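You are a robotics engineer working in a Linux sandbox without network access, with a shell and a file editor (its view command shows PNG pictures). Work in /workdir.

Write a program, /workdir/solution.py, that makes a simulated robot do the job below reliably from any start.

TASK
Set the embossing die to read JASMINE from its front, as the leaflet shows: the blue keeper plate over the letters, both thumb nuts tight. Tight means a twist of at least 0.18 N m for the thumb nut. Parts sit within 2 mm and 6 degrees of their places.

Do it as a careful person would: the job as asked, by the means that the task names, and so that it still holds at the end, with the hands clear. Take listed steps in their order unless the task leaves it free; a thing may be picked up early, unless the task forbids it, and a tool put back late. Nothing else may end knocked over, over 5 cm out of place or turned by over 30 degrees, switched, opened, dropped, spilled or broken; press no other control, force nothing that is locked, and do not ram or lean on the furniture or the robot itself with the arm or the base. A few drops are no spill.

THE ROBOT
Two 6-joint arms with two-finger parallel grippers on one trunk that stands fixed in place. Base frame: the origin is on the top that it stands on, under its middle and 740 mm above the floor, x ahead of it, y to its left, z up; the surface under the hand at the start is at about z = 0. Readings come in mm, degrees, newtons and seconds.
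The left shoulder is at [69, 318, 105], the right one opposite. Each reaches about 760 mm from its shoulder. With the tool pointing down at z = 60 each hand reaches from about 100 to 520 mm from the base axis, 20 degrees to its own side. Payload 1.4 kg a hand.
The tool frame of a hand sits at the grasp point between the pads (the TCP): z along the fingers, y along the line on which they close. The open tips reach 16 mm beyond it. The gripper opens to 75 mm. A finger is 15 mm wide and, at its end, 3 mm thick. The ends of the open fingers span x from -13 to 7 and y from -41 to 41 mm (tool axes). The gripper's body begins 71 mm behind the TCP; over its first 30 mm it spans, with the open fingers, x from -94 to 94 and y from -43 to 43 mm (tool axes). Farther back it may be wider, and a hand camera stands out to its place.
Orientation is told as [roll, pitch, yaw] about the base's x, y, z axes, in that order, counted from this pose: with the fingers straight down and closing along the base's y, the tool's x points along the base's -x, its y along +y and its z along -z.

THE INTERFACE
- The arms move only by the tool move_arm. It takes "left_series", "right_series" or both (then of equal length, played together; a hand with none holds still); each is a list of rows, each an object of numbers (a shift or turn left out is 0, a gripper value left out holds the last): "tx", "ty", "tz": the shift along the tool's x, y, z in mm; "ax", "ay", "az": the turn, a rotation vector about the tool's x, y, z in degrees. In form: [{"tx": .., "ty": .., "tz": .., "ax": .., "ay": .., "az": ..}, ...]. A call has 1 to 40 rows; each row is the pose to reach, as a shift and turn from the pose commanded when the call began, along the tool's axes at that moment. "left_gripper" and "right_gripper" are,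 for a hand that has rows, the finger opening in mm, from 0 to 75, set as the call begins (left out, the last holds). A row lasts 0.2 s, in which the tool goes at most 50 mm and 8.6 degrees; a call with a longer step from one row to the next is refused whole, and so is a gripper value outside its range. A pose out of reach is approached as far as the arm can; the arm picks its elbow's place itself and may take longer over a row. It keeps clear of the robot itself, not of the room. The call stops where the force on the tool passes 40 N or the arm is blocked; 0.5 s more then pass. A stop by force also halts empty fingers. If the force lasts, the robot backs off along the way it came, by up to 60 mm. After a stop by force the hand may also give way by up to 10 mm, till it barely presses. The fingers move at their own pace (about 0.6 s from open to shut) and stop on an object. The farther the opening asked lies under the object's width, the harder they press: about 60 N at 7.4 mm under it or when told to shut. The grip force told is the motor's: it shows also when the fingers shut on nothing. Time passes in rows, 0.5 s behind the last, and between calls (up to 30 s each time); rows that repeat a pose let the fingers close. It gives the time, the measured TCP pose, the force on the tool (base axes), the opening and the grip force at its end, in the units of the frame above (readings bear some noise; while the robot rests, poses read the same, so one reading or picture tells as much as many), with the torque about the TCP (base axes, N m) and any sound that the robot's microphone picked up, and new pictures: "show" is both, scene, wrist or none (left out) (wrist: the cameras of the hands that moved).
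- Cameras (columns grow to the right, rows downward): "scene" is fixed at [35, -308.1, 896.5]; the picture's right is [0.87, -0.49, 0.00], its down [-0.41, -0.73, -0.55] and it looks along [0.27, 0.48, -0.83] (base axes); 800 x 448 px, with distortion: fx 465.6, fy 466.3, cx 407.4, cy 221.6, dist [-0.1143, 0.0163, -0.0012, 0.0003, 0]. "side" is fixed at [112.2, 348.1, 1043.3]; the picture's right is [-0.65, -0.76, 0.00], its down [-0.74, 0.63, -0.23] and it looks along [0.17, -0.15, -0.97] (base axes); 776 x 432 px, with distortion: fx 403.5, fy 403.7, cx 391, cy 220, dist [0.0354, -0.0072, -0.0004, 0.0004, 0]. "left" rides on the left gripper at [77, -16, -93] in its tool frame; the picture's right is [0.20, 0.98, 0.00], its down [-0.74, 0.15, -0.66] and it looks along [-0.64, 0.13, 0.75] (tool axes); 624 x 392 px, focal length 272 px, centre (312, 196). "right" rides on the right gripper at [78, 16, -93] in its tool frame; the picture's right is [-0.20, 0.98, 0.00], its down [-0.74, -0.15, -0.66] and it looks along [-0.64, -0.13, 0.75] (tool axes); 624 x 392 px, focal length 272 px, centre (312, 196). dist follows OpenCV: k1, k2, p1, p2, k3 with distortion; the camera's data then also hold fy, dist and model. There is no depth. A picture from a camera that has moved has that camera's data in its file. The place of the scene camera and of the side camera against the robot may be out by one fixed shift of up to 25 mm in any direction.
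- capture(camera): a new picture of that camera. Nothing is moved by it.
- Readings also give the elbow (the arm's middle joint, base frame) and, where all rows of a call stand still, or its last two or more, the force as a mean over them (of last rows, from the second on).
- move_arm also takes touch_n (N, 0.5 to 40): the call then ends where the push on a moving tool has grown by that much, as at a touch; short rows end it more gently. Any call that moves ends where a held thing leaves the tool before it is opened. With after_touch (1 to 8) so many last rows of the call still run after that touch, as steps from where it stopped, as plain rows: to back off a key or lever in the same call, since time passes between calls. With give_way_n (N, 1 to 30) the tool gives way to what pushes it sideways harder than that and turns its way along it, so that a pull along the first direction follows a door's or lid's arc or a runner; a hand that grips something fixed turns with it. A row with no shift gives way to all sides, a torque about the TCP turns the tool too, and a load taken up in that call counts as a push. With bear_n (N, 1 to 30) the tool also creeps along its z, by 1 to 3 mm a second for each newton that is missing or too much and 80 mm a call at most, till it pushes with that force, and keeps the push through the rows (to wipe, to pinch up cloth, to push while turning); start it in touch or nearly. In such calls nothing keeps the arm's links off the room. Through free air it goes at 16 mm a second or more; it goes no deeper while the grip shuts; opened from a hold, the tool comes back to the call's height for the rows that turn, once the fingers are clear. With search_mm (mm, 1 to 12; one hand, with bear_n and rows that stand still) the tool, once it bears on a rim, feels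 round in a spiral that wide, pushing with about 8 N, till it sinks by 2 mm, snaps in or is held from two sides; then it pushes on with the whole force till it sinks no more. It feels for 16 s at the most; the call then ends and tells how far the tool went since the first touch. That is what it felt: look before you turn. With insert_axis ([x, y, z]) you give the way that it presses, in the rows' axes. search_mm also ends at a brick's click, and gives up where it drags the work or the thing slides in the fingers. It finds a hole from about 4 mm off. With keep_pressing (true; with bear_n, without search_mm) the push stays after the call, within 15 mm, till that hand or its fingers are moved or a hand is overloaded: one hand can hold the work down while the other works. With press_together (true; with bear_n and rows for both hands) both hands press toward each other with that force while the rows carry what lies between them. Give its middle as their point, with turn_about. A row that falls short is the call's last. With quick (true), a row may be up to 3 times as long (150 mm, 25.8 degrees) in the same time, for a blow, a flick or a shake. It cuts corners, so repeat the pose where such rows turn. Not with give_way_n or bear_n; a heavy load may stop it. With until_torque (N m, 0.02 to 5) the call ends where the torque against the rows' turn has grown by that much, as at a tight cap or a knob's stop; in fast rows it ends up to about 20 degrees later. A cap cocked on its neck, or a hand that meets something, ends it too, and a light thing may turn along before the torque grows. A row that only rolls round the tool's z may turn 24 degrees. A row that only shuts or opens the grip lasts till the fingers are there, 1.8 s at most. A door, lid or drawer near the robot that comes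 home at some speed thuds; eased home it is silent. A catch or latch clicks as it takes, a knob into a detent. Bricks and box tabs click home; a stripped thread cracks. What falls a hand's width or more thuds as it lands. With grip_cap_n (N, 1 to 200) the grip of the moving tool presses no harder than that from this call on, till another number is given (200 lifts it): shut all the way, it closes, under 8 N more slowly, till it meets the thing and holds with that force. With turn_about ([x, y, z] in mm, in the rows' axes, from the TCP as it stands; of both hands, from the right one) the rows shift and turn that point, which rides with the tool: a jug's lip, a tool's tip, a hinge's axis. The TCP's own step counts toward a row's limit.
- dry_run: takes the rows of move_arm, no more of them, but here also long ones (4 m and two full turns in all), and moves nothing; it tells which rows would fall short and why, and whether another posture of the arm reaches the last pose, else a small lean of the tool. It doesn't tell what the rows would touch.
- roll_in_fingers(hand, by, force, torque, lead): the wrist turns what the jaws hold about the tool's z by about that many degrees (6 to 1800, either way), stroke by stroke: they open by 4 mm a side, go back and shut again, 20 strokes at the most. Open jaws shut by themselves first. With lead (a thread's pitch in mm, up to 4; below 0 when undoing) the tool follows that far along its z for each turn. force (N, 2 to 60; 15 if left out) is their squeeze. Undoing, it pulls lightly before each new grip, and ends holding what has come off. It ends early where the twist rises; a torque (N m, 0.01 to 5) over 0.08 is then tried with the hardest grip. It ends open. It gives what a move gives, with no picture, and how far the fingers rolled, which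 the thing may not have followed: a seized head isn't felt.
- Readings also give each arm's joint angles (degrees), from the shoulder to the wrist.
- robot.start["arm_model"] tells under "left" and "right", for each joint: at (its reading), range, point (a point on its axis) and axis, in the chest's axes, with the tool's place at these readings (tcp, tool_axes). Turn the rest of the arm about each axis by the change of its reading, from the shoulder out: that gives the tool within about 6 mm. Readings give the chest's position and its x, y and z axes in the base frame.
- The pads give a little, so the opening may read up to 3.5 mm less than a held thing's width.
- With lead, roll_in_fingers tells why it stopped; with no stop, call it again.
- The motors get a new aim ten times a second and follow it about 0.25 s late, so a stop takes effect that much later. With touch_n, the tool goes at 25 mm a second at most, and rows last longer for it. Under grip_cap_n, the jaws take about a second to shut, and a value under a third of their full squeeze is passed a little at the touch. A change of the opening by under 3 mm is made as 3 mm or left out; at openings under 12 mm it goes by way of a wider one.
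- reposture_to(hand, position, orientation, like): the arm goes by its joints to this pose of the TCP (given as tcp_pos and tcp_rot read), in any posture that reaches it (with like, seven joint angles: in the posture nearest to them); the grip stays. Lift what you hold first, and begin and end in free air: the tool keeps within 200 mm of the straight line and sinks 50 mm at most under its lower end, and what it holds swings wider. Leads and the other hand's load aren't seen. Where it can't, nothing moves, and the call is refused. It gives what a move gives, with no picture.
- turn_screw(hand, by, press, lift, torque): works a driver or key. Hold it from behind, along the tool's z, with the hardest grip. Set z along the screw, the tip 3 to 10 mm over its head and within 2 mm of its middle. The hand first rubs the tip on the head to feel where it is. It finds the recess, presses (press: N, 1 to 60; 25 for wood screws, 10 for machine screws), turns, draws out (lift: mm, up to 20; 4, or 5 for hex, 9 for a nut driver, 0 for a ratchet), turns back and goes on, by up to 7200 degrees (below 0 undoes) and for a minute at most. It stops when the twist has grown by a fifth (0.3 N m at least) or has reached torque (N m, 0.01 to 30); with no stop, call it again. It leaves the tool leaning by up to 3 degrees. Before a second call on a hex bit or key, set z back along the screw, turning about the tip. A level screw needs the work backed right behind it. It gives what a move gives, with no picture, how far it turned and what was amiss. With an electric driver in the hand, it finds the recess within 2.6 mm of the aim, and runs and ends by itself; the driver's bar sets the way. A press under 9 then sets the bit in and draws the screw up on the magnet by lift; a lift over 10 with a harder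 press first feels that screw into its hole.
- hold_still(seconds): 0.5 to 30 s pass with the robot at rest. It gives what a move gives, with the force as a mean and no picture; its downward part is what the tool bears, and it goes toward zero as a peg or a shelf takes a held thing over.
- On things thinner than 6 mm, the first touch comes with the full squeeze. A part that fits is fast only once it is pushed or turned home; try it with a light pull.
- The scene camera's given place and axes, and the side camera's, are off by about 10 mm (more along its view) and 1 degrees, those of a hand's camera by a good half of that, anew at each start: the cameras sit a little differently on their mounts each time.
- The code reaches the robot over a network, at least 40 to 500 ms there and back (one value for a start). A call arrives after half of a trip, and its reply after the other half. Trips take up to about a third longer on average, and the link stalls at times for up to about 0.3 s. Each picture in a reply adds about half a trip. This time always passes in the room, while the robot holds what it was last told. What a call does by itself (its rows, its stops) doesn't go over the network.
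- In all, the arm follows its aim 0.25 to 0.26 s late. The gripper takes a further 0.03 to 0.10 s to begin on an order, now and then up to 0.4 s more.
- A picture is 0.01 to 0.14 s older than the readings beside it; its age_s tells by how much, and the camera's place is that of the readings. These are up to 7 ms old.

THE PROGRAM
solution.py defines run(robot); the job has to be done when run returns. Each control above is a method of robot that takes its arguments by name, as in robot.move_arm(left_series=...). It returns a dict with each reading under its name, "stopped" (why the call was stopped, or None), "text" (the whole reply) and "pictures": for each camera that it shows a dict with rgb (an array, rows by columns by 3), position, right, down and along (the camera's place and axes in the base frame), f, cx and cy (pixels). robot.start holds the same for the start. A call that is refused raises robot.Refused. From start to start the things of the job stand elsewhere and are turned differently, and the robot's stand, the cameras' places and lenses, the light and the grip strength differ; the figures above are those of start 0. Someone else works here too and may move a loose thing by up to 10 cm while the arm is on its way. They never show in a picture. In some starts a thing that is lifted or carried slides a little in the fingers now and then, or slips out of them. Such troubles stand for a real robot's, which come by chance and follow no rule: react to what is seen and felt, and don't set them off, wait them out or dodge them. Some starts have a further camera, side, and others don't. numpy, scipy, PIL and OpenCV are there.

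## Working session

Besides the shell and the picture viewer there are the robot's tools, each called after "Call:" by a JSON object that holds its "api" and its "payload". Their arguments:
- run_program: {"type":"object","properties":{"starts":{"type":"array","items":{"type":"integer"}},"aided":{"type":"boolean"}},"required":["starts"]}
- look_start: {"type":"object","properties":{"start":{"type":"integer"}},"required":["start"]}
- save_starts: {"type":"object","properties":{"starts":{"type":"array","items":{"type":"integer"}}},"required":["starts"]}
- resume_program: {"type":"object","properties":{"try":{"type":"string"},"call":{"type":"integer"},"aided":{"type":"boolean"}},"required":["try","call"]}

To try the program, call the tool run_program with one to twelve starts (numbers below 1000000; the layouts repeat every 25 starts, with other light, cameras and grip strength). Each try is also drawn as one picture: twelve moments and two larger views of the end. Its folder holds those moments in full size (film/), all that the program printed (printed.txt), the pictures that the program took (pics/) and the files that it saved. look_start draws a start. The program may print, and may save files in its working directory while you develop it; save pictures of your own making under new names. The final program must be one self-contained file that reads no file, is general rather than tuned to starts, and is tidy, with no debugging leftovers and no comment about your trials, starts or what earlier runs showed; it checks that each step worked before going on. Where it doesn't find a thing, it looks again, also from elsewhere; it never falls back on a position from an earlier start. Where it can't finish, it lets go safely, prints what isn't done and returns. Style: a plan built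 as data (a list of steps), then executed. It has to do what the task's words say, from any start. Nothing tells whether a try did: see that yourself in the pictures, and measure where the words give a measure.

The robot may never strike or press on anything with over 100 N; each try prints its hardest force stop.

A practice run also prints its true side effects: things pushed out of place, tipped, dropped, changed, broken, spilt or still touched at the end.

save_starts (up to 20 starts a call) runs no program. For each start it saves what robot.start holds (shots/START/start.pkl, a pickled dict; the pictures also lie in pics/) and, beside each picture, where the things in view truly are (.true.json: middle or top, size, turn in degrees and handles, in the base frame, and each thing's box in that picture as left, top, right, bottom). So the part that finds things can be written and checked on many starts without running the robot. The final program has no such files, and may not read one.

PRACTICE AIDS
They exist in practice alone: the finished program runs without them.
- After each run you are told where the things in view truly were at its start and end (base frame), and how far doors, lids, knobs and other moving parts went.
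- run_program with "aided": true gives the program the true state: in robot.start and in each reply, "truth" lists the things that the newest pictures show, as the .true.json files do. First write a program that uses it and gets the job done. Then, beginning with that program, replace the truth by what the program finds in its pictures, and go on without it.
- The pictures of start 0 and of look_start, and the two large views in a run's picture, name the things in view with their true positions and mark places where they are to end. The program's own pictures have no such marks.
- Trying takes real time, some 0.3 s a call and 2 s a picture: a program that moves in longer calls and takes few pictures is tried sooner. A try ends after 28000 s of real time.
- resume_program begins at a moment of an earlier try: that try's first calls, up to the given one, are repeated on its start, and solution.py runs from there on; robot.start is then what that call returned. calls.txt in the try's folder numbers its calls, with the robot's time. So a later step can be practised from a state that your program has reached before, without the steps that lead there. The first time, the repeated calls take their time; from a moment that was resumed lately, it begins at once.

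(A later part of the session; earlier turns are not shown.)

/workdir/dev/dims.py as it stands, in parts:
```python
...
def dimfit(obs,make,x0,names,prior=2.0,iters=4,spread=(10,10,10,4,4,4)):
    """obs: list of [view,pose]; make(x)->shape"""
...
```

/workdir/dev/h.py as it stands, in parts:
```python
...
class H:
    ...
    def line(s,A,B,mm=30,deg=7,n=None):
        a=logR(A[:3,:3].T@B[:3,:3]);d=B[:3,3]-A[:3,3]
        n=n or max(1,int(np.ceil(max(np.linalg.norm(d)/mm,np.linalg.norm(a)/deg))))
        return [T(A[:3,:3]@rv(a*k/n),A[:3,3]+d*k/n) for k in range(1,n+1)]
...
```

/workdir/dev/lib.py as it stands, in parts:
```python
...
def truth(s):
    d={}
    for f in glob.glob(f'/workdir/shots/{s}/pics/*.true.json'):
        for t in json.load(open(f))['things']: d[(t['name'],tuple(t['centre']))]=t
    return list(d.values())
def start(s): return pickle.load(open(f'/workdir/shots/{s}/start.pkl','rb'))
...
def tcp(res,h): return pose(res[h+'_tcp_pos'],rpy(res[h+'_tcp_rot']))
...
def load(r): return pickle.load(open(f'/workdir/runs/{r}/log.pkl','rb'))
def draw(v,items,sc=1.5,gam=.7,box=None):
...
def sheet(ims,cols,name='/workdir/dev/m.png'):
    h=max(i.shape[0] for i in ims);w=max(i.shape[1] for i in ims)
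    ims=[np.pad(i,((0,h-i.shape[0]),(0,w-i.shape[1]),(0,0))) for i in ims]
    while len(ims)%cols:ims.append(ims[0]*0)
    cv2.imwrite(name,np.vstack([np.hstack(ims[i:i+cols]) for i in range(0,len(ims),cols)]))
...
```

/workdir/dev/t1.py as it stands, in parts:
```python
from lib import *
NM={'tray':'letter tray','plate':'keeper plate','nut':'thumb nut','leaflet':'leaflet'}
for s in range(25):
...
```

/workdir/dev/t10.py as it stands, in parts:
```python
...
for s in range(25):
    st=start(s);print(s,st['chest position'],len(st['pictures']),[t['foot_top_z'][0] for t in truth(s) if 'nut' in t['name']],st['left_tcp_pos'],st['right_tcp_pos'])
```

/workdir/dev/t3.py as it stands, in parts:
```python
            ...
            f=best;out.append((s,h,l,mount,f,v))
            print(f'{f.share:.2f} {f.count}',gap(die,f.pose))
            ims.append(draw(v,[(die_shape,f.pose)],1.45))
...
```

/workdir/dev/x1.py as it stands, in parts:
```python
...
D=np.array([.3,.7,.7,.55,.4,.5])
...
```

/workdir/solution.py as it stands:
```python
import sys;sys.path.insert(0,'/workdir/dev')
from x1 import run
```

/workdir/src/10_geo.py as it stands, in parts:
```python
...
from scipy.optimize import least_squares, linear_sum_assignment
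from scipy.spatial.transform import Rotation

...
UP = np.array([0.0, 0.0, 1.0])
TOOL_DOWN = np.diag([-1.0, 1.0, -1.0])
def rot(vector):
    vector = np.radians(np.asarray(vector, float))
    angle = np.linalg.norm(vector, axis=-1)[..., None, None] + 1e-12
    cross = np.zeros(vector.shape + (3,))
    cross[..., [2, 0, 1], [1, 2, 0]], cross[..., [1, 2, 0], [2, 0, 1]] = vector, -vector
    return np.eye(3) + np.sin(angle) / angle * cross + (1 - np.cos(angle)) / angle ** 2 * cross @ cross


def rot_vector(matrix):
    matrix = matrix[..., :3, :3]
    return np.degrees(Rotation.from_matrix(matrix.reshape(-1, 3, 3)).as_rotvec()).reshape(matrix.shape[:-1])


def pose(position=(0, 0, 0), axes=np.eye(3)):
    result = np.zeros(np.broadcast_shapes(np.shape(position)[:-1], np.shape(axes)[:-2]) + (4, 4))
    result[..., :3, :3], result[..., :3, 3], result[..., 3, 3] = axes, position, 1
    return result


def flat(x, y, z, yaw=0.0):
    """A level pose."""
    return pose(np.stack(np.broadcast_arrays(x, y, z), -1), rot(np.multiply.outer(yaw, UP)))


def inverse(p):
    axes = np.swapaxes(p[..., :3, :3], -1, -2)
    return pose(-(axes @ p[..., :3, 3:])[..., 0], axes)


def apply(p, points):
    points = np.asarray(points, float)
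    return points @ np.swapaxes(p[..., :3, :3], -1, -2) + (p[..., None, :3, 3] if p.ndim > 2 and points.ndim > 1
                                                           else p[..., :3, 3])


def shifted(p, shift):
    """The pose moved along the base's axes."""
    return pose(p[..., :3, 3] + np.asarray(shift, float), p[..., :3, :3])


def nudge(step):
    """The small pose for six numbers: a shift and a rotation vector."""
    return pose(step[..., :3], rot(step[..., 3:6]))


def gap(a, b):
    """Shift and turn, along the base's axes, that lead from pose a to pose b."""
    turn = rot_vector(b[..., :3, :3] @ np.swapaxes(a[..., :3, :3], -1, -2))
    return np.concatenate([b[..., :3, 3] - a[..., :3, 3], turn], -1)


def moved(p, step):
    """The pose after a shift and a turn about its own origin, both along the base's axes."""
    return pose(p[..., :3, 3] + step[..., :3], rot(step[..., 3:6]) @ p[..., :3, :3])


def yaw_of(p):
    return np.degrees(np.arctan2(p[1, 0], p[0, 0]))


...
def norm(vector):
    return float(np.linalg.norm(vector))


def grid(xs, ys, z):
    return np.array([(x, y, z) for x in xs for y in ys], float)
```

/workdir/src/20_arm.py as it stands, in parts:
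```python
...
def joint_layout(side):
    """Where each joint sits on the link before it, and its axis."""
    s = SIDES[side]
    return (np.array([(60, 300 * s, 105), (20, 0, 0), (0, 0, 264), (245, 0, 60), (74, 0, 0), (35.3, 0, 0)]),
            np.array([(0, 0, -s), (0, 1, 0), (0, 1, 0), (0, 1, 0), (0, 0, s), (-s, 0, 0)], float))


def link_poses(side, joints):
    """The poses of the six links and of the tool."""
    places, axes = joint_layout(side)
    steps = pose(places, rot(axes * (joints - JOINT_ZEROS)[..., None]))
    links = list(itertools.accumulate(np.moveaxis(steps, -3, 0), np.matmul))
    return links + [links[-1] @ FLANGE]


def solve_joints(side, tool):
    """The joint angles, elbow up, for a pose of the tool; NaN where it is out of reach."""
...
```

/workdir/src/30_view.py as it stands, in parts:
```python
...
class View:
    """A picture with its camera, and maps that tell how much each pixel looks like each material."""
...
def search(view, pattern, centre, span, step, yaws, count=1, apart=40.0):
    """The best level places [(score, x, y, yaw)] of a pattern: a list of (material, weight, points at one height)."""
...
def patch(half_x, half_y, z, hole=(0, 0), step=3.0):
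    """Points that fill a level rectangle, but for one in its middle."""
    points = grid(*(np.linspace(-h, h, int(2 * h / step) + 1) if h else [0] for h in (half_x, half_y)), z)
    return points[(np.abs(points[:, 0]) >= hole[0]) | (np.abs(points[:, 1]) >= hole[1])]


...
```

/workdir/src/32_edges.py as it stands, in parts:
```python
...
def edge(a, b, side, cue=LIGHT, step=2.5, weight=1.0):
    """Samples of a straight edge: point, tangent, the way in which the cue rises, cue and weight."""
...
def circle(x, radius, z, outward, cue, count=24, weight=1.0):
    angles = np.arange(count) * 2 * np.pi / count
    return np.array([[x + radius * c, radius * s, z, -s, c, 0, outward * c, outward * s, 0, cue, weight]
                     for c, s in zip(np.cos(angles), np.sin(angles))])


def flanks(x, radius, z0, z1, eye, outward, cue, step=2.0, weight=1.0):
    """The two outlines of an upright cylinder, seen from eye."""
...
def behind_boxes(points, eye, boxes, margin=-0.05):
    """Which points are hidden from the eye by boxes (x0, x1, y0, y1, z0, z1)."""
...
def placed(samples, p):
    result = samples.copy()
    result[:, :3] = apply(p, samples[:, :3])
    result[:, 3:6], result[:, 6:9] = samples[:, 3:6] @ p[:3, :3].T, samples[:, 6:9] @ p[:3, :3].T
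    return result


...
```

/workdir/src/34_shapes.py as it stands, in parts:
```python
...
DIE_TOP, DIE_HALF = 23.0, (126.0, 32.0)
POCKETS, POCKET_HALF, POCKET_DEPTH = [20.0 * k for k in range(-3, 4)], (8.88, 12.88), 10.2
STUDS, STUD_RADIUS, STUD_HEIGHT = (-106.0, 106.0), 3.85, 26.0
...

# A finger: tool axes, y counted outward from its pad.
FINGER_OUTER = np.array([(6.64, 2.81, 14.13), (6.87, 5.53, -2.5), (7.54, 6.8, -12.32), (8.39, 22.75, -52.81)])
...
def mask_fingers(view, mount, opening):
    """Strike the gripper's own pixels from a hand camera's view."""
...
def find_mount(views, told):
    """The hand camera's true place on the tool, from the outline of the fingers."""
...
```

View /workdir/dev/m.png

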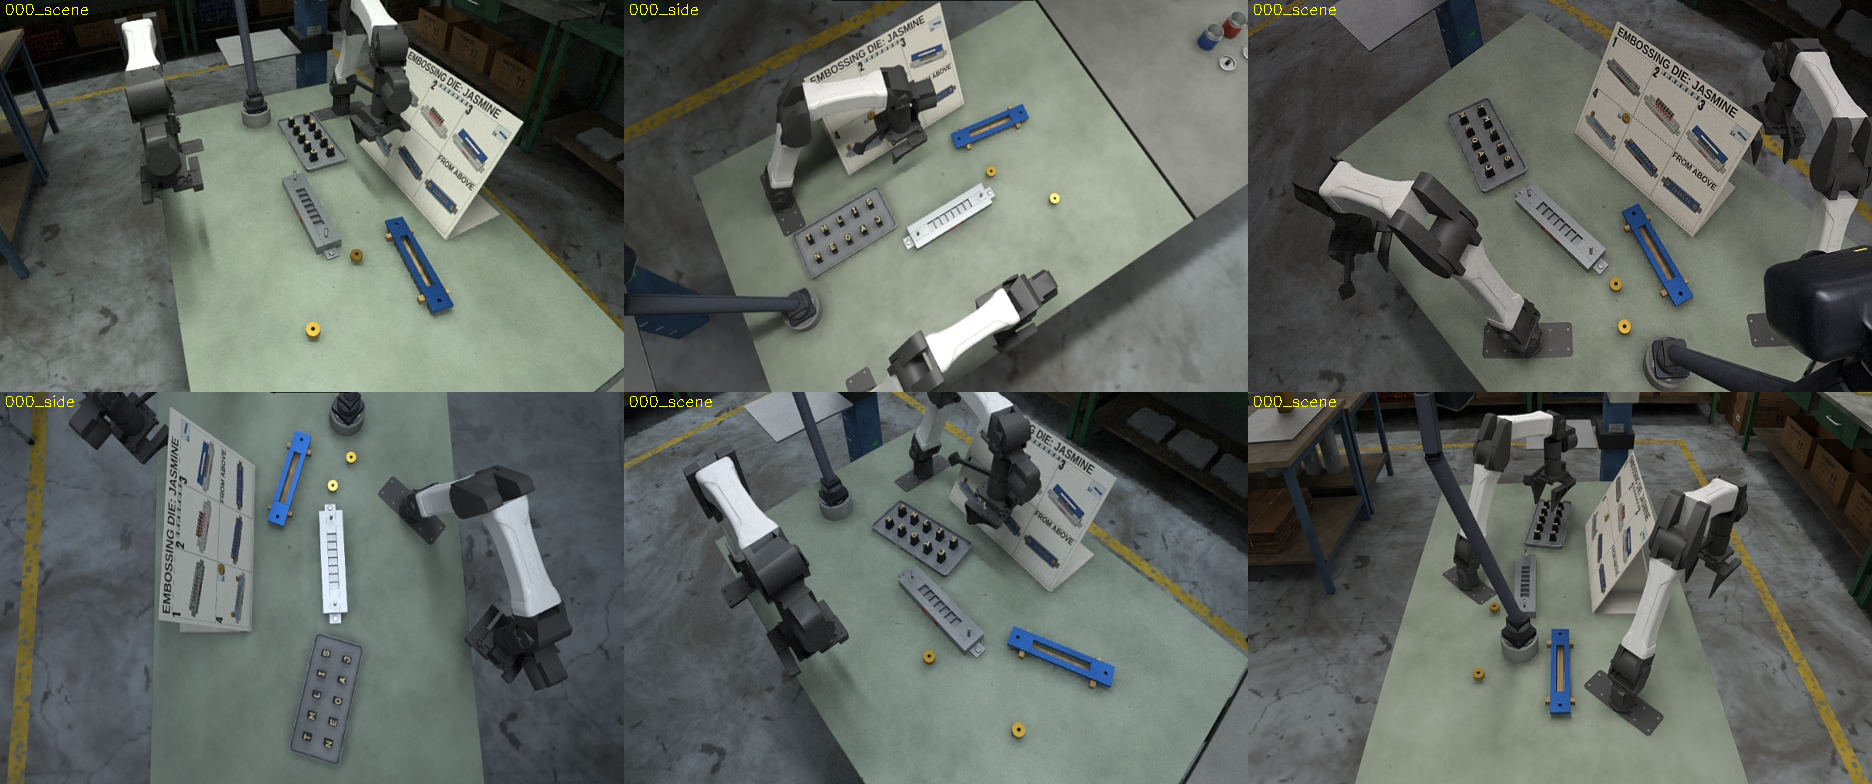

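```bash
cd /workdir; python3 - <<'E'
s=open('src/34_shapes.py').read()
fing=s[s.index("# A finger: tool axes"):]
open('src/36_fingers.py','w').write(fing)
head=s[:s.index("# A finger: tool axes")]
head+='''# A letter block: origin in the middle of its sole, x to the letter's right, y to its top.
BLOCK_BOXES = [(-8, 8, -12, 12, 0, 8.3), (-8, 8, -9, 9, 7, 26)]
BLOCK_SECTION = [(-12, 0), (12, 0), (12, 8.3), (9, 8.3), (9, 26), (-9, 26), (-9, 8.3), (-12, 8.3)]
LETTER_TOP, STROKE = 29.0, 1.3
STROKES = {
    "J": [[(-0.8, 6.2), (4.3, 6.2), (4.3, -2.5), (3, -5.2), (0, -6.2), (-3, -5.2), (-4.5, -2.5)]],
    "A": [[(-5.2, -6.2), (0, 6.2), (5.2, -6.2)], [(-3.4, -2), (3.4, -2)]],
    "S": [[(4.3, 4), (2.5, 5.8), (0, 6.2), (-3, 5.5), (-4.4, 3.3), (-3, 1), (3, -1), (4.4, -3.3), (3, -5.5),
           (0, -6.2), (-2.5, -5.8), (-4.3, -4)]],
    "M": [[(-5.2, -6.2), (-5.2, 6.2), (0, -2), (5.2, 6.2), (5.2, -6.2)]],
    "I": [[(-2.6, 6.2), (2.6, 6.2)], [(0, 6.2), (0, -6.2)], [(-2.6, -6.2), (2.6, -6.2)]],
    "N": [[(-4.6, -6.2), (-4.6, 6.2), (4.6, -6.2), (4.6, 6.2)]],
    "E": [[(4.3, 6.2), (-4.5, 6.2), (-4.5, -6.2), (4.3, -6.2)], [(-4.5, 0), (3, 0)]],
    "T": [[(-5, 6.2), (5, 6.2)], [(0, 6.2), (0, -6.2)]],
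    "O": [[(5.2 * np.cos(a), 6.2 * np.sin(a)) for a in np.linspace(0, 2 * np.pi, 13)]],
    "L": [[(-4, 6.2), (-4, -6.2), (4.3, -6.2)]],
}


def stroke_ends(letter):
    return np.array([(a, b) for line in STROKES[letter] for a, b in zip(line, line[1:])], float)


def stroke_distance(letter, points):
    ends = stroke_ends(letter)
    way, to = ends[:, 1] - ends[:, 0], points[:, None, :2] - ends[:, 0]
    along = np.clip((to * way).sum(-1) / (way * way).sum(-1), 0, 1)
    return np.linalg.norm(to - along[..., None] * way, axis=-1).min(1)


def letter_edges(letter, eye):
    """The outline of a raised letter, on the sides that face away from the eye."""
    parts = []
    for a, b in stroke_ends(letter):
        across = np.r_[(b - a)[::-1] * (1, -1), 0] / norm(b - a)
        for side in (across, -across):
            weight = 0.7 if side @ eye < 0.25 * eye[2] else 0.15
            parts.append(edge((*a, LETTER_TOP) + STROKE * side, (*b, LETTER_TOP) + STROKE * side, -side,
                              step=1.8, weight=weight))
    samples = np.vstack(parts)
    return samples[stroke_distance(letter, samples) > STROKE - 0.1]


def block_shape(letter=None, outline=LIGHT):
    corners = list(zip(BLOCK_SECTION, BLOCK_SECTION[1:] + BLOCK_SECTION[:1]))
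    normals = [np.array([0, z1 - z0, y0 - y1]) / np.hypot(z1 - z0, y1 - y0) for (y0, z0), (y1, z1) in corners]

    def shape(eye, view):
        parts = []
        for k, ((y0, z0), (y1, z1)) in enumerate(corners):
            seen, seen_before = (normals[n] @ (eye - (0, y0, z0)) > 0 for n in (k, k - 1))
            if seen and seen_before:
                parts.append(edge((-8, y0, z0), (8, y0, z0), normals[k] - normals[k - 1], ANY, 2, 0.4))
            elif seen != seen_before and k not in (3, 6):
                parts.append(edge((-8, y0, z0), (8, y0, z0), normals[k - 1 if seen else k], outline, 2))
            for x in (-8, 8):
                end_seen = x * eye[0] > 64
                if seen != end_seen:
                    parts.append(edge((x, y0, z0), (x, y1, z1), normals[k] if end_seen else (x / 8, 0, 0), outline, 2))
                elif seen:
                    parts.append(edge((x, y0, z0), (x, y1, z1), normals[k] - (x / 8, 0, 0), ANY, 2, 0.3))
        samples = np.vstack(parts)
        samples = samples[~behind_boxes(samples[:, :3], eye, BLOCK_BOXES + [(-4.5, 4.5, -6, 6, 26.5, LETTER_TOP)])]
        return np.vstack([samples, letter_edges(letter, eye)]) if letter and eye[2] > 40 else samples
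    return shape


# The keeper plate and the thumb nut: origin in the middle of the underside.
PLATE_HALF, PLATE_TOP, WINDOW_HALF, PLATE_HOLE = (124.0, 24.0), 8.0, (69.9, 10.3), 4.3
PLATE_BOXES = [(-124, 124, -24, -10.3, 0, 8), (-124, 124, 10.3, 24, 0, 8),
               (-124, -69.9, -11, 11, 0, 8), (69.9, 124, -11, 11, 0, 8)]
NUT_RADIUS, NUT_HUB, NUT_TOP, NUT_HOLE = 14.2, 6.3, 18.0, 4.0


def plate_shape(eye, view):
    parts = []
    for (a, b), outward in ((PLATE_HALF, 1), (WINDOW_HALF, -1)):
        corners = [(-a, -b), (a, -b), (a, b), (-a, b), (-a, -b)]
        for p, q, side in zip(corners, corners[1:], outward * np.array([(0, -1, 0), (1, 0, 0), (0, 1, 0), (-1, 0, 0)])):
            facing = side @ (eye - (*p, 0)) > 0
            z = 0.3 if facing else PLATE_TOP - 0.2
            parts.append(edge((*p, z), (*q, z), -side, BLUE, 3))
            if facing:
                parts.append(edge((*p, PLATE_TOP), (*q, PLATE_TOP), -side, ANY, 3, 0.3))
    samples = np.vstack(parts)
    samples = samples[~behind_boxes(samples[:, :3], eye, PLATE_BOXES)]
    return np.vstack([samples] + [circle(x, PLATE_HOLE, PLATE_TOP, 1, ANY, 16) for x in STUDS])


def nut_shape(eye, view):
    top, under = (circle(0, NUT_RADIUS, z, -1, BRASS, 36) for z in (NUT_TOP, NUT_HUB))
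    near = ((eye - top[:, :3]) * top[:, 6:9]).sum(1) < 0
    top[near, 9:] = ANY, 0.4
    return np.vstack([top, under[near], circle(0, NUT_HOLE, NUT_TOP, 1, ANY, 16),
                      flanks(0, NUT_RADIUS, NUT_HUB, NUT_TOP, eye, -1, BRASS)])


'''
open('src/34_shapes.py','w').write(head)
E
cat > dev/t11.py <<'E'
from dims import *
import lib
log=load('006_start0');m,Ps=pickle.load(open('blk.pkl','rb'));T=[t for t in truth(0) if 'block' in t['name']]
tray=flat(348,464,4,-72);rel=[pose(np.round((inverse(tray)@flat(*t['centre'][:2],4,-72))[:3,3]/[48,28,1])*[48,28,1]) for t in T]
obs=[]
for l,P in zip([l for l in log if l['tag']=='blk'],Ps):
    v=View(l['res']['pictures']['left'],tcp(l['res'],'left')@m);mask_fingers(v,m,75);obs.append([v,P])
def make(x):
    def shape(eye,view):
        lib.LETTER_TOP=x[0];lib.STROKE=x[1];out=[]
        for r,t in zip(rel,T):
            if norm(eye-r[:3,3])<210:out.append(placed(block_shape(t['name'][7].upper())(eye-r[:3,3],view),r))
        return np.vstack(out)
    return shape
x=dimfit(obs,make,[29,1.3],['top','stroke'])
sheet([draw(v,[(make(x),P)],4,box=b) for (v,P),b in((obs[5],(100,0,480,200)),(obs[1],(200,20,560,220)))],1)
E
cd dev; python3 t11.py
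```

```text
0 0.84 {'top': 28.88, 'stroke': 1.3}
1 0.83 {'top': 28.86, 'stroke': 1.29}
2 0.83 {'top': 28.85, 'stroke': 1.29}
3 0.83 {'top': 28.85, 'stroke': 1.29}
sd [0.04 0.01]
```

```bash
cd /workdir; sed -i 's/LETTER_TOP, STROKE = 29.0, 1.3/LETTER_TOP, STROKE = 28.85, 1.3/' src/34_shapes.py
cat > src/40_room.py <<'E'
# ---------------------------------------------------------------- the things on the bench, and room to move

SOLIDS = {
    "die": [(-126, 126, -32, 32, -DIE_TOP, 0), (-148, 148, -16, 16, -DIE_TOP, -10)]
           + [(x - 4, x + 4, -4, 4, 0, STUD_HEIGHT) for x in STUDS],
    "tray": [(-140, 140, -68, 68, 0, 4)] + [(-140, 140, y - 3, y + 3, 0, 14) for y in (-65, 65)]
            + [(x - 3, x + 3, -68, 68, 0, 14) for x in (-137, 137)],
    "block": [(-8, 8, -12, 12, 0, 8.3), (-8, 8, -9, 9, 7, 29)],
    "rest": [(-91, 91, -7, 7, 0, 14)] + [(x - 6, x + 6, -36, 36, 0, 14) for x in (-85, 85)],
    "plate": [(-124, 124, -24, 24, 0, PLATE_TOP)],
    "nut": [(-13.5, 13.5, -13.5, 13.5, 0, NUT_TOP)],
    "leaflet": [(-210, 210, -2, 2, -148, 148)],
    "pole": [(-42, 42, -42, 42, 0, 75), (-22, 22, -22, 22, 0, 900)],
}
# Balls (x, y, z, radius) that cover a finger, y counted outward from its pad, and the rest of the hand.
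FINGER_BALLS = np.array([(x, y, z, r) for xs, y, z, r in (
    ((4.5, -3), 1.5, 14.3, 2), ((4, -4, -11), 2.3, 6, 3), ((3, -8, -19), 3, -4, 4), ((2, -13, -27), 4, -15, 5.5),
    ((0, -19, -37), 7, -28, 8), ((-3, -26, -48), 10, -43, 11), ((-5, -30, -56, -80), 11, -60, 14)) for x in xs])
HAND_BALLS = np.array([(x, y, -92, 27) for x in (-70, -44, -15) for y in (-28, 28)]
                      + [(-44, 0, -130, 42), (-44, 0, -170, 45), (25, 0, -108, 20), (55, 0, -106, 20)]
                      + [(x, y, z, 19) for x, z in ((86, -92), (72, -108)) for y in (-17, 17)], float)
LINK_BALLS = [(1, (0, 0, z), 52) for z in (0, 66, 132, 198)] + [(2, (0, 0, 0), 58)] \
    + [(2, (x, 0, 60), 50) for x in (45, 95, 145, 195, 245)] + [(3, (60, 0, 0), 52)]


class Thing:
    """Something on the bench. Its margin tells how far off its pose may be."""

    def __init__(self, kind, where, margin=0.0, letter=None):
        self.kind, self.pose, self.margin, self.letter = kind, where, margin, letter
        self.home = None

    def __str__(self):
        return f"letter {self.letter or 'block'}" if self.kind == "block" else self.kind

    def balls(self):
        """Balls that cover the thing while it is carried."""
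        if self.kind == "plate":
            return np.array([(x, y, 4, 6) for x in np.linspace(-119, 119, 13) for y in (-19, 19)])
        return np.array([(0, 0, 9, 13.0), (0, 0, 19 if self.kind == "block" else 9, 12)])

    def distance(self, points):
        boxes = np.array(SOLIDS[self.kind], float).reshape(-1, 3, 2)
        outside = np.abs(apply(inverse(self.pose), points)[..., None, :] - boxes.mean(2)) - np.ptp(boxes, axis=2) / 2
        distances = np.linalg.norm(np.maximum(outside, 0), axis=-1) + np.minimum(outside.max(-1), 0)
        return distances.min(-1) - self.margin

    def hides(self, points, eye):
        local = inverse(self.pose)
        return behind_boxes(apply(local, points), apply(local, eye), SOLIDS[self.kind], 0.5)


def arm_balls(side, joints, opening, extra=()):
    """Centres and radii of balls that cover an arm; extra balls ride with its tool."""
    links = link_poses(side, np.atleast_2d(joints))
    finger = FINGER_BALLS + (0, opening / 2, 0, 0)
    hand = np.vstack([finger, finger * (1, -1, 1, 1), HAND_BALLS, *extra])
    centres = [apply(links[-1], hand[:, :3])] + [apply(links[k], at)[:, None] for k, at, _ in LINK_BALLS]
    return np.concatenate(centres, 1), np.r_[hand[:, 3], [radius for _, _, radius in LINK_BALLS]]


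def clearance(centres, radii, things, others=None, enough=40.0):
    """For each set of balls: how far it keeps from the bench top, the things and other balls."""
    free = np.minimum(centres[..., 2] - radii, enough)
    for thing in things:
        extent = norm(np.abs(np.reshape(SOLIDS[thing.kind], (-1, 3, 2))).max((0, 2))) + thing.margin + enough
        near = np.linalg.norm(centres - thing.pose[:3, 3], axis=-1) - radii < extent
        if near.any():
            free[near] = np.minimum(free[near], thing.distance(centres[near]) - radii[np.nonzero(near)[1]])
    for centre, radius in zip(*others) if others else ():
        free = np.minimum(free, np.linalg.norm(centres - centre, axis=-1) - radii - radius)
    return free.min(1)


def between(a, b, step):
    return np.linspace(a, b, int(np.abs(b - a).max() / step) + 2)


def shortest_way(nodes, passable):
    """The cheapest chain of passable joint-space legs from the first node to the last, or None."""
    costs = np.linalg.norm((nodes[:, None] - nodes) * (1, 1, 0.8, 0.5, 0.4, 0.25), axis=-1) + 4
    checked = set()
    for _ in range(400):
        total, before = dijkstra(costs, indices=0, return_predecessors=True)
        if not np.isfinite(total[-1]):
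            return None
        chain = [len(nodes) - 1]
        while chain[0]:
            chain.insert(0, before[chain[0]])
        for leg in zip(chain, chain[1:]):
            if leg not in checked and not passable(nodes[leg[0]], nodes[leg[1]]):
                costs[leg] = np.inf
                break
            checked.add(leg)
        else:
            return nodes[chain]
    return None


E
sed -i 's/^from scipy.spatial.transform import Rotation/from scipy.sparse.csgraph import dijkstra\nfrom scipy.spatial.transform import Rotation/' src/10_geo.py
cat > src/50_hand.py <<'E'
# ---------------------------------------------------------------- one arm and its hand

# What is wrong with an arm's readings: six joint offsets, six sags, six plays, and an offset of the tool.
ERROR_MEAN = np.r_[np.zeros(12), -0.2, np.zeros(11)]
ERROR_SPREAD = np.array([1.5, 1.5, 2, 3.5, 3, 2.5, 0.01, 0.6, 0.6, 0.8, 0.8, 0.4,
                         0.15, 0.1, 0.1, 0.1, 0.15, 0.15, 1.2, 1.2, 1.5, 0.5, 0.5, 0.5])
FRICTION = np.array([0.3, 0.7, -0.7, 0.55, 0.4, 0.5])  # how far the joints stop short, with the signs for a dither


class Trouble(Exception):
    """A step did not go as it should."""


def joint_errors(side, joints, errors, push=0.0):
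    links = link_poses(side, joints)
    levers = [(apply(link, axis) - link[..., :3, 3]) * np.cross(UP, links[-1][..., :3, 3] - link[..., :3, 3])
              for link, axis in zip(links, joint_layout(side)[1])]
    return errors[..., :6] + errors[..., 6:12] * np.stack(levers, -2).sum(-1) / 300 + errors[..., 12:18] * push


def true_tool(side, joints, errors, push=0.0):
    return link_poses(side, joints + joint_errors(side, joints, errors, push))[-1] @ nudge(errors[..., 18:])


def camera_of(picture):
    return pose(picture["position"], Rotation.from_matrix(
        np.array([picture[k] for k in ("right", "down", "along")]).T).as_matrix())


class Hand:
    """Moves an arm in true poses, and keeps track of its readings, its command and what it holds."""

    def __init__(self, robot, side, things):
        self.robot, self.side, self.things = robot, side, things
        self.other, self.load, self.hold = None, None, None
        self.errors, self.command, self.anchored, self.opening = ERROR_MEAN, None, False, 75.0
        self.note(robot.start)
        self.command = self.reading
        self.mount = self.told_mount = inverse(self.reading) @ camera_of(robot.start["pictures"][side])
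        self.goal = self.tool

    def note(self, reply):
        def told(name):
            return reply[f"{self.side}_{name}"]
        self.reply, self.width, self.force = reply, told("gripper_width"), np.array(told("wrist_force"))
        self.torque = np.array(told("wrist_torque"))
        axes = Rotation.from_euler("xyz", told("tcp_rot"), degrees=True).as_matrix() @ TOOL_DOWN
        self.reading = pose(told("tcp_pos"), axes)
        self.joints = solve_joints(self.side, self.reading)
        if not np.isfinite(self.joints).all():
            self.joints = np.delete(np.array(told("joint angles"), float), 2)
        self.push = np.zeros(6) if self.command is None else np.nan_to_num(
            np.tanh((solve_joints(self.side, self.command) - self.joints) / 0.3))

    @property
    def tool(self):
        return true_tool(self.side, self.joints, self.errors, self.push)

    @property
    def base(self):
        return joint_layout(self.side)[0][0]

    def aim(self, tool):
        """The joint readings at which the tool truly has this pose."""
        joints = solve_joints(self.side, tool @ inverse(nudge(self.errors[18:])))
        return joints - joint_errors(self.side, joints - self.errors[:6], self.errors)

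    # -------- what is possible

    def balls(self, joints, opening=None, load=None):
        thing, hold = load or (self.load, self.hold)
        extra = [np.c_[apply(hold, thing.balls()[:, :3]), thing.balls()[:, 3]]] if thing else []
        joints = joints + joint_errors(self.side, joints, self.errors)
        return arm_balls(self.side, joints, self.width if opening is None else opening, extra)

    def room(self, joints, opening=None, load=None, ignore=()):
        """How far the arm keeps from everything, in each of these postures."""
        centres, radii = self.other.balls(self.other.joints)
        things = [thing for thing in self.things if thing not in (self.load, self.other.load, *ignore)]
        return clearance(*self.balls(joints, opening, load), things, (centres[0][radii > 18], radii[radii > 18] + 15))

    def leeway(self, joints):
        """How many degrees each posture keeps from the ends of the joints' ranges and from a straight elbow."""
        limits = JOINT_LIMITS + np.array([0, 0, 17, 0, 8, 0])[:, None] * (1, 0) - np.eye(6)[4][:, None] * (0, 8)
        return np.nan_to_num(np.minimum(joints - limits[:, 0], limits[:, 1] - joints).min(-1), nan=-99)

    def way_to(self, goal):
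        """Postures that lead from the present one to the goal without coming close to anything."""
        ends = np.array([self.joints, goal])
        tools, rooms = true_tool(self.side, ends, self.errors), self.room(ends)

        def passable(a, b):
            postures = between(a, b, 1.2)
            away = np.linalg.norm(link_poses(self.side, postures)[-1][:, None, :3, 3]
                                  - link_poses(self.side, ends)[-1][:, :3, 3], axis=-1)
            return (self.room(postures) >= np.minimum((rooms - 1.5 + 0.12 * away).min(1), 22)).all()

        if passable(*ends):
            return ends
        nodes = []
        for tool, joints in zip(tools, ends):
            inward = (self.base - tool[:3, 3]) * (1, 1, 0)
            steps = [up * UP + back * inward / norm(inward) for up in (30, 70, 140, 230) for back in (0, 60, 140)]
            steps += [shift + 30 * UP for shift in grid((-70, 0, 70), (-70, 0, 70), 0)]
            nodes += list(self.aim(shifted(tool, steps)))
            nodes += [(joints[0], *bend, 90, joints[5]) for bend in ((-25, 135, 60), (-10, 90, 70), (15, 55, 70))]
        nodes = np.vstack([nodes, np.random.default_rng(0).uniform(
            (ends[:, 0].min() - 25, -35, 45, 0, 70, -90), (ends[:, 0].max() + 25, 45, 145, 85, 110, 90), (60, 6))])
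        nodes = nodes[self.leeway(nodes) > 2]
        way = shortest_way(np.vstack([ends[0], nodes[self.room(nodes) > 0], goal]), passable)
        if way is None:
            raise Trouble(f"the {self.side} arm finds no free way")
        return way

    # -------- moving

    def play(self, poses, opening=None, may_stop=False, **options):
        """Run rows through these poses, which are given as the arm reads them."""
        if opening is not None:
            self.opening = options[f"{self.side}_gripper"] = float(opening)
        for first in range(0, len(poses), 40):
            steps = inverse(self.command) @ np.array(poses[first:first + 40])
            rows = [dict(zip(("tx", "ty", "tz", "ax", "ay", "az"), row))
                    for row in np.c_[steps[:, :3, 3], rot_vector(steps)].tolist()]
            reply = self.robot.move_arm(**{f"{self.side}_series": rows}, **options)
            self.command = self.command @ steps[-1]
            self.note(reply)
            if reply["stopped"] or "bear_n" in options:
                self.command, self.anchored, self.goal = self.reading, False, self.tool
                if reply["stopped"] and not may_stop:
                    raise Trouble(f"the {self.side} arm was stopped: {reply['stopped']}")
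                return reply["stopped"]
        return None

    def anchor(self):
        """In free air: command the pose that is read, so that the command is known again."""
        if not self.anchored:
            angles = Rotation.from_matrix(self.reading[:3, :3] @ TOOL_DOWN).as_euler("xyz", degrees=True)
            self.command = self.reading
            self.note(self.robot.reposture_to(hand=self.side, position=self.reading[:3, 3].tolist(),
                                              orientation=angles.tolist(), like=self.reply[f"{self.side}_joint angles"]))
            self.anchored = True

    def follow(self, postures, step=30.0, **options):
        """Move through postures, with rows of at most step mm that start and end gently."""
        postures = np.vstack([between(a, b, 0.5)[:-1] for a, b in zip(postures, postures[1:])] + [postures[-1]])
        poses = link_poses(self.side, postures)[-1]
        poses = np.concatenate([self.command[None], poses[1:]])
        gaps = gap(poses[:-1], poses[1:])
        length = np.r_[0, np.cumsum(np.maximum.reduce([
            np.linalg.norm(gaps[:, :3], axis=1) / step, np.linalg.norm(gaps[:, 3:], axis=1) / 7.5,
            np.abs(np.diff(postures, axis=0)).max(1) / 8]))]
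        count = int(length[-1]) + 2
        marks = np.clip((np.arange(1, count + 1) - 0.5) / (count - 1), 0, 1) * length[-1]
        rows = np.stack([np.interp(marks, length, postures[:, k]) for k in range(6)], 1)
        return self.play(link_poses(self.side, rows)[-1], **options)

    def travel(self, tool, **options):
        goal = self.aim(tool)
        if self.leeway(goal) < 0:
            raise Trouble(f"the {self.side} arm cannot reach that far")
        self.anchor()
        self.goal = tool
        self.follow(self.way_to(goal), 25.0 if self.load else 40.0, **options)

    def line(self, start, end, count):
        postures = self.aim(moved(start, np.linspace(0, 1, count + 1)[:, None] * gap(start, end)))
        if self.leeway(postures[1:]).min() < -1.5:
            raise Trouble(f"the {self.side} arm cannot reach that far")
        return np.where(np.isfinite(postures), postures, self.joints)

    def glide(self, tool, step=10.0, **options):
        """Move the tool in a straight line."""
        postures = self.line(self.tool, tool, int(norm(gap(self.tool, tool)) / 8) + 1)
        self.goal = tool
        return self.follow(postures, step, **options)

    def settle(self, tool, within=1.0, height=1.5, tries=4):
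        """Bring the tool to a pose close by: a dying tremor shakes off the joints' friction."""
        tremor = np.r_[np.linspace(2.4, 0.7, 11) * (-1) ** np.arange(11), 0][:, None] * FRICTION
        aim = tool
        for attempt in range(tries):
            miss = gap(self.tool, tool)
            if norm(miss[:2]) < within and abs(miss[2]) < height and norm(miss[3:]) < within:
                break
            aim = moved(aim, 0.8 * miss) if attempt else aim
            self.play(link_poses(self.side, self.line(self.tool, aim, 1)[-1] + tremor)[-1])
        self.goal = tool

    def grip(self, opening, **options):
        self.play([self.command] * 2, opening, **options)

    def look(self):
        self.play([self.command], show="wrist")
        view = View(self.reply["pictures"][self.side], self.tool @ self.mount)
        view.opening = self.width
        mask_fingers(view, self.mount, self.width)
        return view


class Calibration:
    """Learns the arms' errors from sightings of things that lie level at a known height, and of the fixed die."""

    def __init__(self, hands):
        self.hands, self.sightings, self.die = hands, [], None

    def add(self, hand, found, height, is_die=False):
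        if sum(s[0] is hand and s[3] == is_die and norm(s[1] - hand.joints) < 6 for s in self.sightings) >= 2:
            return
        lever = np.eye(6)
        lever[:3, 3:] = np.radians(np.cross(np.eye(3), found.pose[:3, 3] - hand.tool[:3, 3]).T)
        spread = 6 * np.linalg.inv(found.information + np.eye(6) / 400) \
            + lever @ np.diag(np.array([0.5, 0.5, 0.6, 0.2, 0.2, 0.2]) ** 2) @ lever.T
        if not is_die:
            spread += np.diag([1e6, 1e6, 0, 0, 0, 1e6])
        elif self.die is None:
            self.die = np.r_[found.pose[:2, 3], yaw_of(found.pose)]
        self.sightings.append((hand, hand.joints, hand.push, is_die, inverse(hand.tool) @ found.pose,
                               flat(*found.pose[:2, 3], height, yaw_of(found.pose)),
                               np.linalg.inv(np.linalg.cholesky(spread))))
        self.solve()

    def misses(self, states):
        result = []
        for k, hand in enumerate(self.hands):
            own = [s[1:] for s in self.sightings if s[0] is hand]
            if own:
                joints, push, is_die, seen, level, weight = map(np.array, zip(*own))
                die = flat(states[:, 48], states[:, 49], DIE_TOP, states[:, 50])[:, None]
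                seen = true_tool(hand.side, joints, states[:, None, 24 * k:24 * k + 24], push) @ seen
                result.append((weight @ gap(np.where(is_die[:, None, None], die, level), seen)[..., None])[..., 0])
        return np.concatenate(result, 1)

    def solve(self):
        state = np.r_[self.hands[0].errors, self.hands[1].errors, np.zeros(3) if self.die is None else self.die]
        mean, prior = np.r_[ERROR_MEAN, ERROR_MEAN, state[48:]], np.r_[ERROR_SPREAD, ERROR_SPREAD, [1e3] * 3] ** -2.0
        for turn in range(4):
            misses = self.misses(state + np.vstack([np.zeros(51), 0.01 * np.eye(51)]))
            trust = np.repeat(1 / (1 + (misses[0] ** 2).sum(1) / (12 if turn else 400)), 6)
            slopes = (misses[1:] - misses[0]).reshape(51, -1) * 100
            state = state + np.linalg.solve((slopes * trust) @ slopes.T + np.diag(prior),
                                            prior * (mean - state) - slopes @ (trust * misses[0].ravel()))
        self.hands[0].errors, self.hands[1].errors = state[:24], state[24:48]
        self.die = None if self.die is None else state[48:]


E
cat > dev/dbg.py <<'E'
# dev-only hooks: log calls, fits and overlays into the run folder
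import lib,os
from lib import *
OUT=open('out.txt','w');LOG=[];T0=time.time()
def say(*a): print(f'[{NOW[0]}|{NOW[1]:.0f}s]',*a,file=OUT,flush=True)
NOW=[0,0.];TRUTH={}
class Spy:
    def __init__(s,r):s.r=r;s.start=r.start;s.Refused=r.Refused;s.keep(r.start)
    def keep(s,res):
        for t in res.get('truth') or []:
            k=t['name'] if 'nut' not in t['name'] else None
            if k:TRUTH[k]=t
        if res.get('truth'):TRUTH['nuts']=[t for t in res['truth'] if 'nut' in t['name']]
    def __getattr__(s,n):
        f=getattr(s.r,n)
        def g(**kw):
            res=f(**kw);NOW[0]+=1;NOW[1]=res.get('t',NOW[1]);s.keep(res)
            if res.get('stopped'):say('STOPPED',n,res['stopped'])
            LOG.append((NOW[0],n,{k:v for k,v in kw.items() if 'series' not in k},{k:v for k,v in res.items() if k not in('pictures','truth')}))
            return res
        return g
def overlay(tag,v,items,sc=2,box=None):
    os.makedirs('ov',exist_ok=True);cv2.imwrite(f'ov/{NOW[0]:04d}_{tag}.jpg',draw(v,items,sc,.6,box),[1,88])
def tt(name):
    t=TRUTH.get(name);return t and (t['centre'],t['yaw'],t['tilt'],t['foot_top_z'])
def extra(res): return ' | '.join(l for l in res['text'].split('\n') if l and not l.startswith(('left_','right_','chest','t:')))[:400]
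def save(): pickle.dump(LOG,open('log.pkl','wb'));say('real',time.time()-T0,'cpu',time.process_time())
E
cat > dev/x2.py <<'E'
from dbg import *
def upright(yaw,tilt): return rot((0,0,yaw))@rot((0,-tilt,0))@TOOL_DOWN
def best(v,shape,guesses,spread,reaches=(12,10,8,7,5,3.5,2.5,2),hidden=None):
    return max((fit([v],shape,g,spread,reaches,hidden) for g in guesses),key=lambda f:f.share)
class W:
    def __init__(s,robot,die):
        s.r=Spy(robot);s.things=[Thing('pole',pose())];s.die=Thing('die',die);s.things.append(s.die);s.blocks={}
        for t in robot.start['truth']:
            n=t['name'];x,y,_=t['centre'];P=flat(x,y,t['foot_top_z'][0],t['yaw'])
            k={'letter tray':'tray','plate rest':'rest','keeper plate':'plate','thumb nut':'nut','leaflet':'leaflet'}.get(n,'block')
            if k=='leaflet':P=flat(x,y,133,t['yaw'])@pose((0,-31,0),rot((-26,0,0)))
            th=Thing(k,P,10 if k=='leaflet' else 0,n[7].upper() if k=='block' else None);s.things.append(th)
            if k=='block':s.blocks[th.letter]=th
        s.hands=[Hand(s.r,h,s.things) for h in SIDES];s.L,s.R=s.hands;s.L.other,s.R.other=s.R,s.L;s.cal=Calibration(s.hands)
    def kind(s,k):return [t for t in s.things if t.kind==k]
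    def hidden(s,*but):
        def f(p,eye):
            o=np.zeros(len(p),bool)
            for t in s.things:
                if t not in but and t.kind in('block','nut','plate') and norm(t.pose[:3,3]-eye)<400:o|=t.hides(p,eye)
            return o
        return f
    def prep(s,h,yaw,tilt=0,at=(0,0)):
        vs=[]
        for w in(75,16):
            h.travel(pose(s.die.pose[:3,3]+(*at,130),upright(yaw,tilt)),opening=w);h.grip(w);v=h.look();v.clear[:]=1;vs.append(v)
        h.mount,sh=find_mount(vs,h.told_mount);say('mount',sh,gap(h.told_mount,h.mount))
        for dy,up,t in((0,130,0),(25,80,15),(-25,60,5),(0,50,25)):
            T=pose(s.die.pose[:3,3]+(*at,up),upright(yaw+dy,tilt+t))
            if h.leeway(h.aim(T))<1:continue
            h.travel(T,opening=75);s.see_die(h,wide=True)
    def see_die(s,h,wide=False,v=None):
        v=v or h.look();P=s.die.pose
        if wide:
            c=search(v,PATTERNS['die'],P[:2,3],40,2,yaw_of(P)+np.arange(-6,7,2))[0]
            f=best(v,die_shape,[flat(c[1],c[2],23+dz,c[3])@pose((dx,0,0)) for dx in(0,-8,8,-20,20) for dz in(0,-8,8)],(15,15,15,4,4,4))
        else:f=fit([v],die_shape,P,(3,3,3,1,1,1),(7,5,3.5,2.5,2),s.hidden())
        say('die',f'{f.share:.2f} {f.count}',gap(P,f.pose));overlay('die',v,[(die_shape,f.pose)])
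        rel=inverse(h.tool)@f.pose
        if f.share>.55:s.cal.add(h,f,DIE_TOP,True);s.die.pose=flat(*s.cal.die[:2],DIE_TOP,s.cal.die[2])
        return h.tool@rel
    def see_block(s,h,b):
        v=h.look();pts=patch(7,8,0,step=1.);d=stroke_distance(b.letter,pts);z=b.pose[2,3]+LETTER_TOP
        c=search(v,[('ink',1,pts[d<1]+z*UP),('ink',-1,pts[d>2]+z*UP)],b.pose[:2,3],15,.7,yaw_of(b.pose)+np.array([-4,0,4]))[0]
        f=best(v,block_shape(b.letter),[flat(c[1],c[2],b.pose[2,3],c[3])],(4,4,4,1,1,4),(6,5,3.5,2.5,2),s.hidden(b))
        say('block',b.letter,f'{c[0]:.2f} {f.share:.2f} {f.count}',gap(b.pose,f.pose));overlay('blk',v,[(block_shape(b.letter),f.pose)]);return f.pose
    def in_hand(s,h,v,shape):
        A=np.kron(np.eye(2),h.tool[:3,:3]);pr=A@np.diag(1/np.array([2,.6,2,.7,3,.7])**2)@A.T
        f=fit([v],shape,h.tool@h.hold,pr,(6,5,3.5,2.5,2));new=inverse(h.tool)@f.pose
        say('held',f'{f.share:.2f} {f.count}',gap(h.hold,new));overlay('held',v,[(shape,f.pose)],4,(200,100,440,300));h.hold=new;h.load.pose=f.pose
    def pick_block(s,h,b,tilt,flip=0):
        ax=upright(flip,tilt);G=pose(np.array([0,0,14.5])-ax@(-2 if tilt<10 else 0,0,16.3),ax)
        h.travel(shifted(b.pose@G,40*UP),opening=36);P=s.see_block(h,b)
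        h.glide(P@G);h.settle(P@G);say('at grasp',gap(P@G,h.tool));P=s.see_block(h,b)
        h.grip(0);say('width',h.width,h.reply[h.side+'_grip_force']);h.load,h.hold=b,inverse(h.tool)@P;h.hold[1,3]=0
        h.glide(shifted(h.tool,40*UP));s.in_hand(h,h.look(),block_shape(b.letter,ANY));say(tt(f'letter {b.letter.lower()} block'),b.pose[:3,3]+15*b.pose[:3,2])
def run(robot):
    w=W(robot,flat(312,128,23,-90));h=w.L
    try:
        w.prep(h,-20);w.prep(h,-80)
        for k,(L,mode) in enumerate(zip('ENIMSAJ',('plain','search','search','plain','off2','off3','plain'))):
            b=w.blocks[L];tilt=15;w.pick_block(h,b,tilt,0)
            seat=pose((POCKETS[6-k],0,-POCKET_DEPTH));D=w.die.pose
            h.travel(shifted(D@seat@inverse(h.hold),35*UP))
            for up in(18,15):
                v=h.look();w.in_hand(h,v,block_shape(L,ANY));D=w.see_die(h,v=v);T=shifted(D@seat@inverse(h.hold),up*UP)
                if mode[:3]=='off':T=shifted(T,np.array([.8,.6,0])*int(mode[3]))
                say('miss',gap(h.tool,T));h.glide(T,5);h.settle(T,.6);say('settled',gap(h.tool,T))
            v=h.look();w.in_hand(h,v,block_shape(L,ANY));D=w.see_die(h,v=v)
            rel=lambda:gap(np.eye(4),inverse(D@seat)@h.tool@h.hold)
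            say(mode,'before',rel(),h.force)
            if mode=='plain':h.glide(shifted(h.tool,-19*UP),2.5)
            else:
                h.play([h.command]*2,may_stop=True,bear_n=8,search_mm=4,insert_axis=(h.reading[:3,:3].T@-UP).tolist());say(extra(h.reply))
            say('after',rel(),h.force);v=h.look();w.in_hand(h,v,block_shape(L,ANY));D=w.see_die(h,v=v);say('seen',rel(),tt(f'letter {L.lower()} block'))
            h.grip(28);h.load=None;b.pose=w.die.pose@seat;h.glide(shifted(h.tool,45*UP));h.look();say('left',tt(f'letter {L.lower()} block'),b.pose[:3,3])
        say(h.errors)
    finally:save()
E
sed -i 's/x1/x2/' solution.py; cd dev; python3 -c "import x2"; rm -f out.txt
```

```text
(no output)
```

Call:
{"api": "run_program", "payload": {"starts": [0], "aided": true}}

```text
start 0: the program crashed; ended at 67 s after 37 calls; force stops 0; side effects: none; picture: runs/008_start0/film.png
truly, at the start (base frame, mm): letter j block middle [351.0, 364.0, 19.0], turned -72.0 degrees; letter a block middle [336.0, 410.0, 19.0], turned -72.0 degrees; letter s block middle [404.0, 382.0, 19.0], turned -72.0 degrees; letter m block middle [359.0, 519.0, 19.0], turned -72.0 degrees; letter i block middle [389.0, 427.0, 19.0], turned -72.0 degrees; letter n block middle [291.0, 547.0, 19.0], turned -72.0 degrees; letter e block middle [306.0, 501.0, 19.0], turned -72.0 degrees; keeper plate middle [468.0, -146.0, 18.0], turned -100.0 degrees; thumb nut middle [362.0, -86.0, 9.0], turned 113.0 degrees; thumb nut middle [191.0, -146.0, 9.0], turned 150.0 degrees; letter t block middle [344.0, 564.0, 19.0], turned -72.0 degrees; plate rest middle [468.0, -146.0, 7.0], turned -100.0 degrees; letter o block middle [321.0, 456.0, 19.0], turned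 -72.0 degrees; letter tray middle [348.0, 464.0, 7.0], turned -72.0 degrees; letter l block middle [374.0, 473.0, 19.0], turned -72.0 degrees
truly, at the end (base frame, mm): letter j block middle [351.0, 364.0, 19.0], turned -72.0 degrees; letter a block middle [336.0, 410.0, 19.0], turned -72.0 degrees; letter s block middle [404.0, 382.0, 19.0], turned -72.0 degrees; letter m block middle [359.0, 519.0, 19.0], turned -72.0 degrees; letter i block middle [389.0, 427.0, 19.0], turned -72.0 degrees; letter n block middle [291.0, 547.0, 19.0], turned -72.0 degrees; letter e block middle [305.0, 501.0, 19.0], turned -71.0 degrees; keeper plate middle [468.0, -146.0, 18.0], turned -100.0 degrees; thumb nut middle [362.0, -86.0, 9.0], turned 113.0 degrees; thumb nut middle [191.0, -146.0, 9.0], turned 150.0 degrees; letter o block middle [321.0, 456.0, 19.0], turned -72.0 degrees; letter t block middle [344.0, 564.0, 19.0], turned -72.0 degrees; letter tray middle [348.0, 464.0, 7.0], turned -72.0 degrees; letter l block middle [374.0, 473.0, 19.0], turned -72.0 degrees; plate rest middle [468.0, -146.0, 7.0], turned -100.0 degrees
Traceback (most recent call last):
  File "/workdir/dev/x2.py", line 62, in run
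    b=w.blocks[L];tilt=15;w.pick_block(h,b,tilt,0)
                          ~~~~~~~~~~~~^^^^^^^^^^^^
  File "/workdir/dev/x2.py", line 55, in pick_block
    h.grip(0);say('width',h.width,h.reply[h.side+'_grip_force']);h.load,h.hold=b,inverse(h.tool)@P;h.hold[1,3]=0
    ~~~~~~^^^
  File "/workdir/src/50_hand.py", line 191, in grip
    self.play([self.command] * 2, opening, **options)
    ~~~~~~~~~^^^^^^^^^^^^^^^^^^^^^^^^^^^^^^^^^^^^^^^^
  File "/workdir/src/50_hand.py", line 124, in play
    for row in np.c_[steps[:, :3, 3], rot_vector(steps)].tolist()]
                                      ~~~~~~~~~~^^^^^^^
  File "/workdir/src/10_geo.py", line 25, in rot_vector
    return np.degrees(Rotation.from_matrix(matrix.reshape(-1, 3, 3)).as_rotvec()).reshape(matrix.shape[:-1])
                      ~~~~~~~~~~~~~~~~~~~~^^^^^^^^^^^^^^^^^^^^^^^^^^
  File "scipy/spatial/transform/_rotation.pyx", line 1143, in scipy.spatial.transform._rotation.Rotation.from_matrix
ValueError: Non-positive determinant (left-handed or null coordinate frame) in rotation matrix 0: [[ 0.  0. -0.]
 [ 0.  0. -0.]
 [-0. -0.  0.]].
```

```bash
cd /workdir; python3 - <<'E'
s=open('src/50_hand.py').read()
s=s.replace("""            steps = inverse(self.command) @ np.array(poses[first:first + 40])
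""","""            part = np.array(poses[first:first + 40])
            steps = inverse(self.command) @ part
""").replace("self.command = self.command @ steps[-1]","self.command = part[-1]")
open('src/50_hand.py','w').write(s)
s=open('src/10_geo.py').read()
s=s.replace("""    axes = np.swapaxes(p[..., :3, :3], -1, -2)
    return pose(-(axes @ p[..., :3, 3:])[..., 0], axes)
""","""    return np.linalg.inv(p)
""")
open('src/10_geo.py','w').write(s)
E
cat runs/008_start0/out.txt
```

```text
[7|10s] mount 0.7888888888888889 [11.64  1.63  1.29  0.74  0.27  0.19]
[9|12s] die 0.90 555 [ 1.63  1.17  0.26  0.04 -1.41 -1.12]
[11|16s] die 0.86 485 [ 1.18 -1.15 -0.11  0.14 -0.26 -0.  ]
[13|20s] die 0.90 477 [ 0.08 -1.14  0.16  0.01  0.12 -0.06]
[15|24s] die 0.91 515 [-0.77 -0.65 -0.16  0.14  0.15  0.02]
[21|33s] mount 0.7592592592592593 [11.71  1.46  1.41  0.68  0.2   0.14]
[23|35s] die 0.93 488 [ 0.66  0.74  1.34  0.52 -0.51 -0.09]
[25|38s] die 0.92 454 [ 0.48 -0.34  0.42  0.08  0.08  0.24]
[27|43s] die 0.82 407 [ 0.68  1.25  0.87  0.48  0.17 -0.07]
[29|46s] die 0.79 377 [0.28 0.78 0.07 0.17 0.47 0.31]
[31|51s] block E 0.70 0.79 89 [-5.95 -2.85 -0.67  0.74  0.63 -1.  ]
[36|66s] at grasp [-8.7   5.84 -4.73  0.12 -0.12  0.23]
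[37|67s] block E 0.01 0.72 80 [-6.2  -4.86 -0.64  0.36 -0.34  0.18]
[37|67s] real 57.621734857559204 cpu 9.326636188
```

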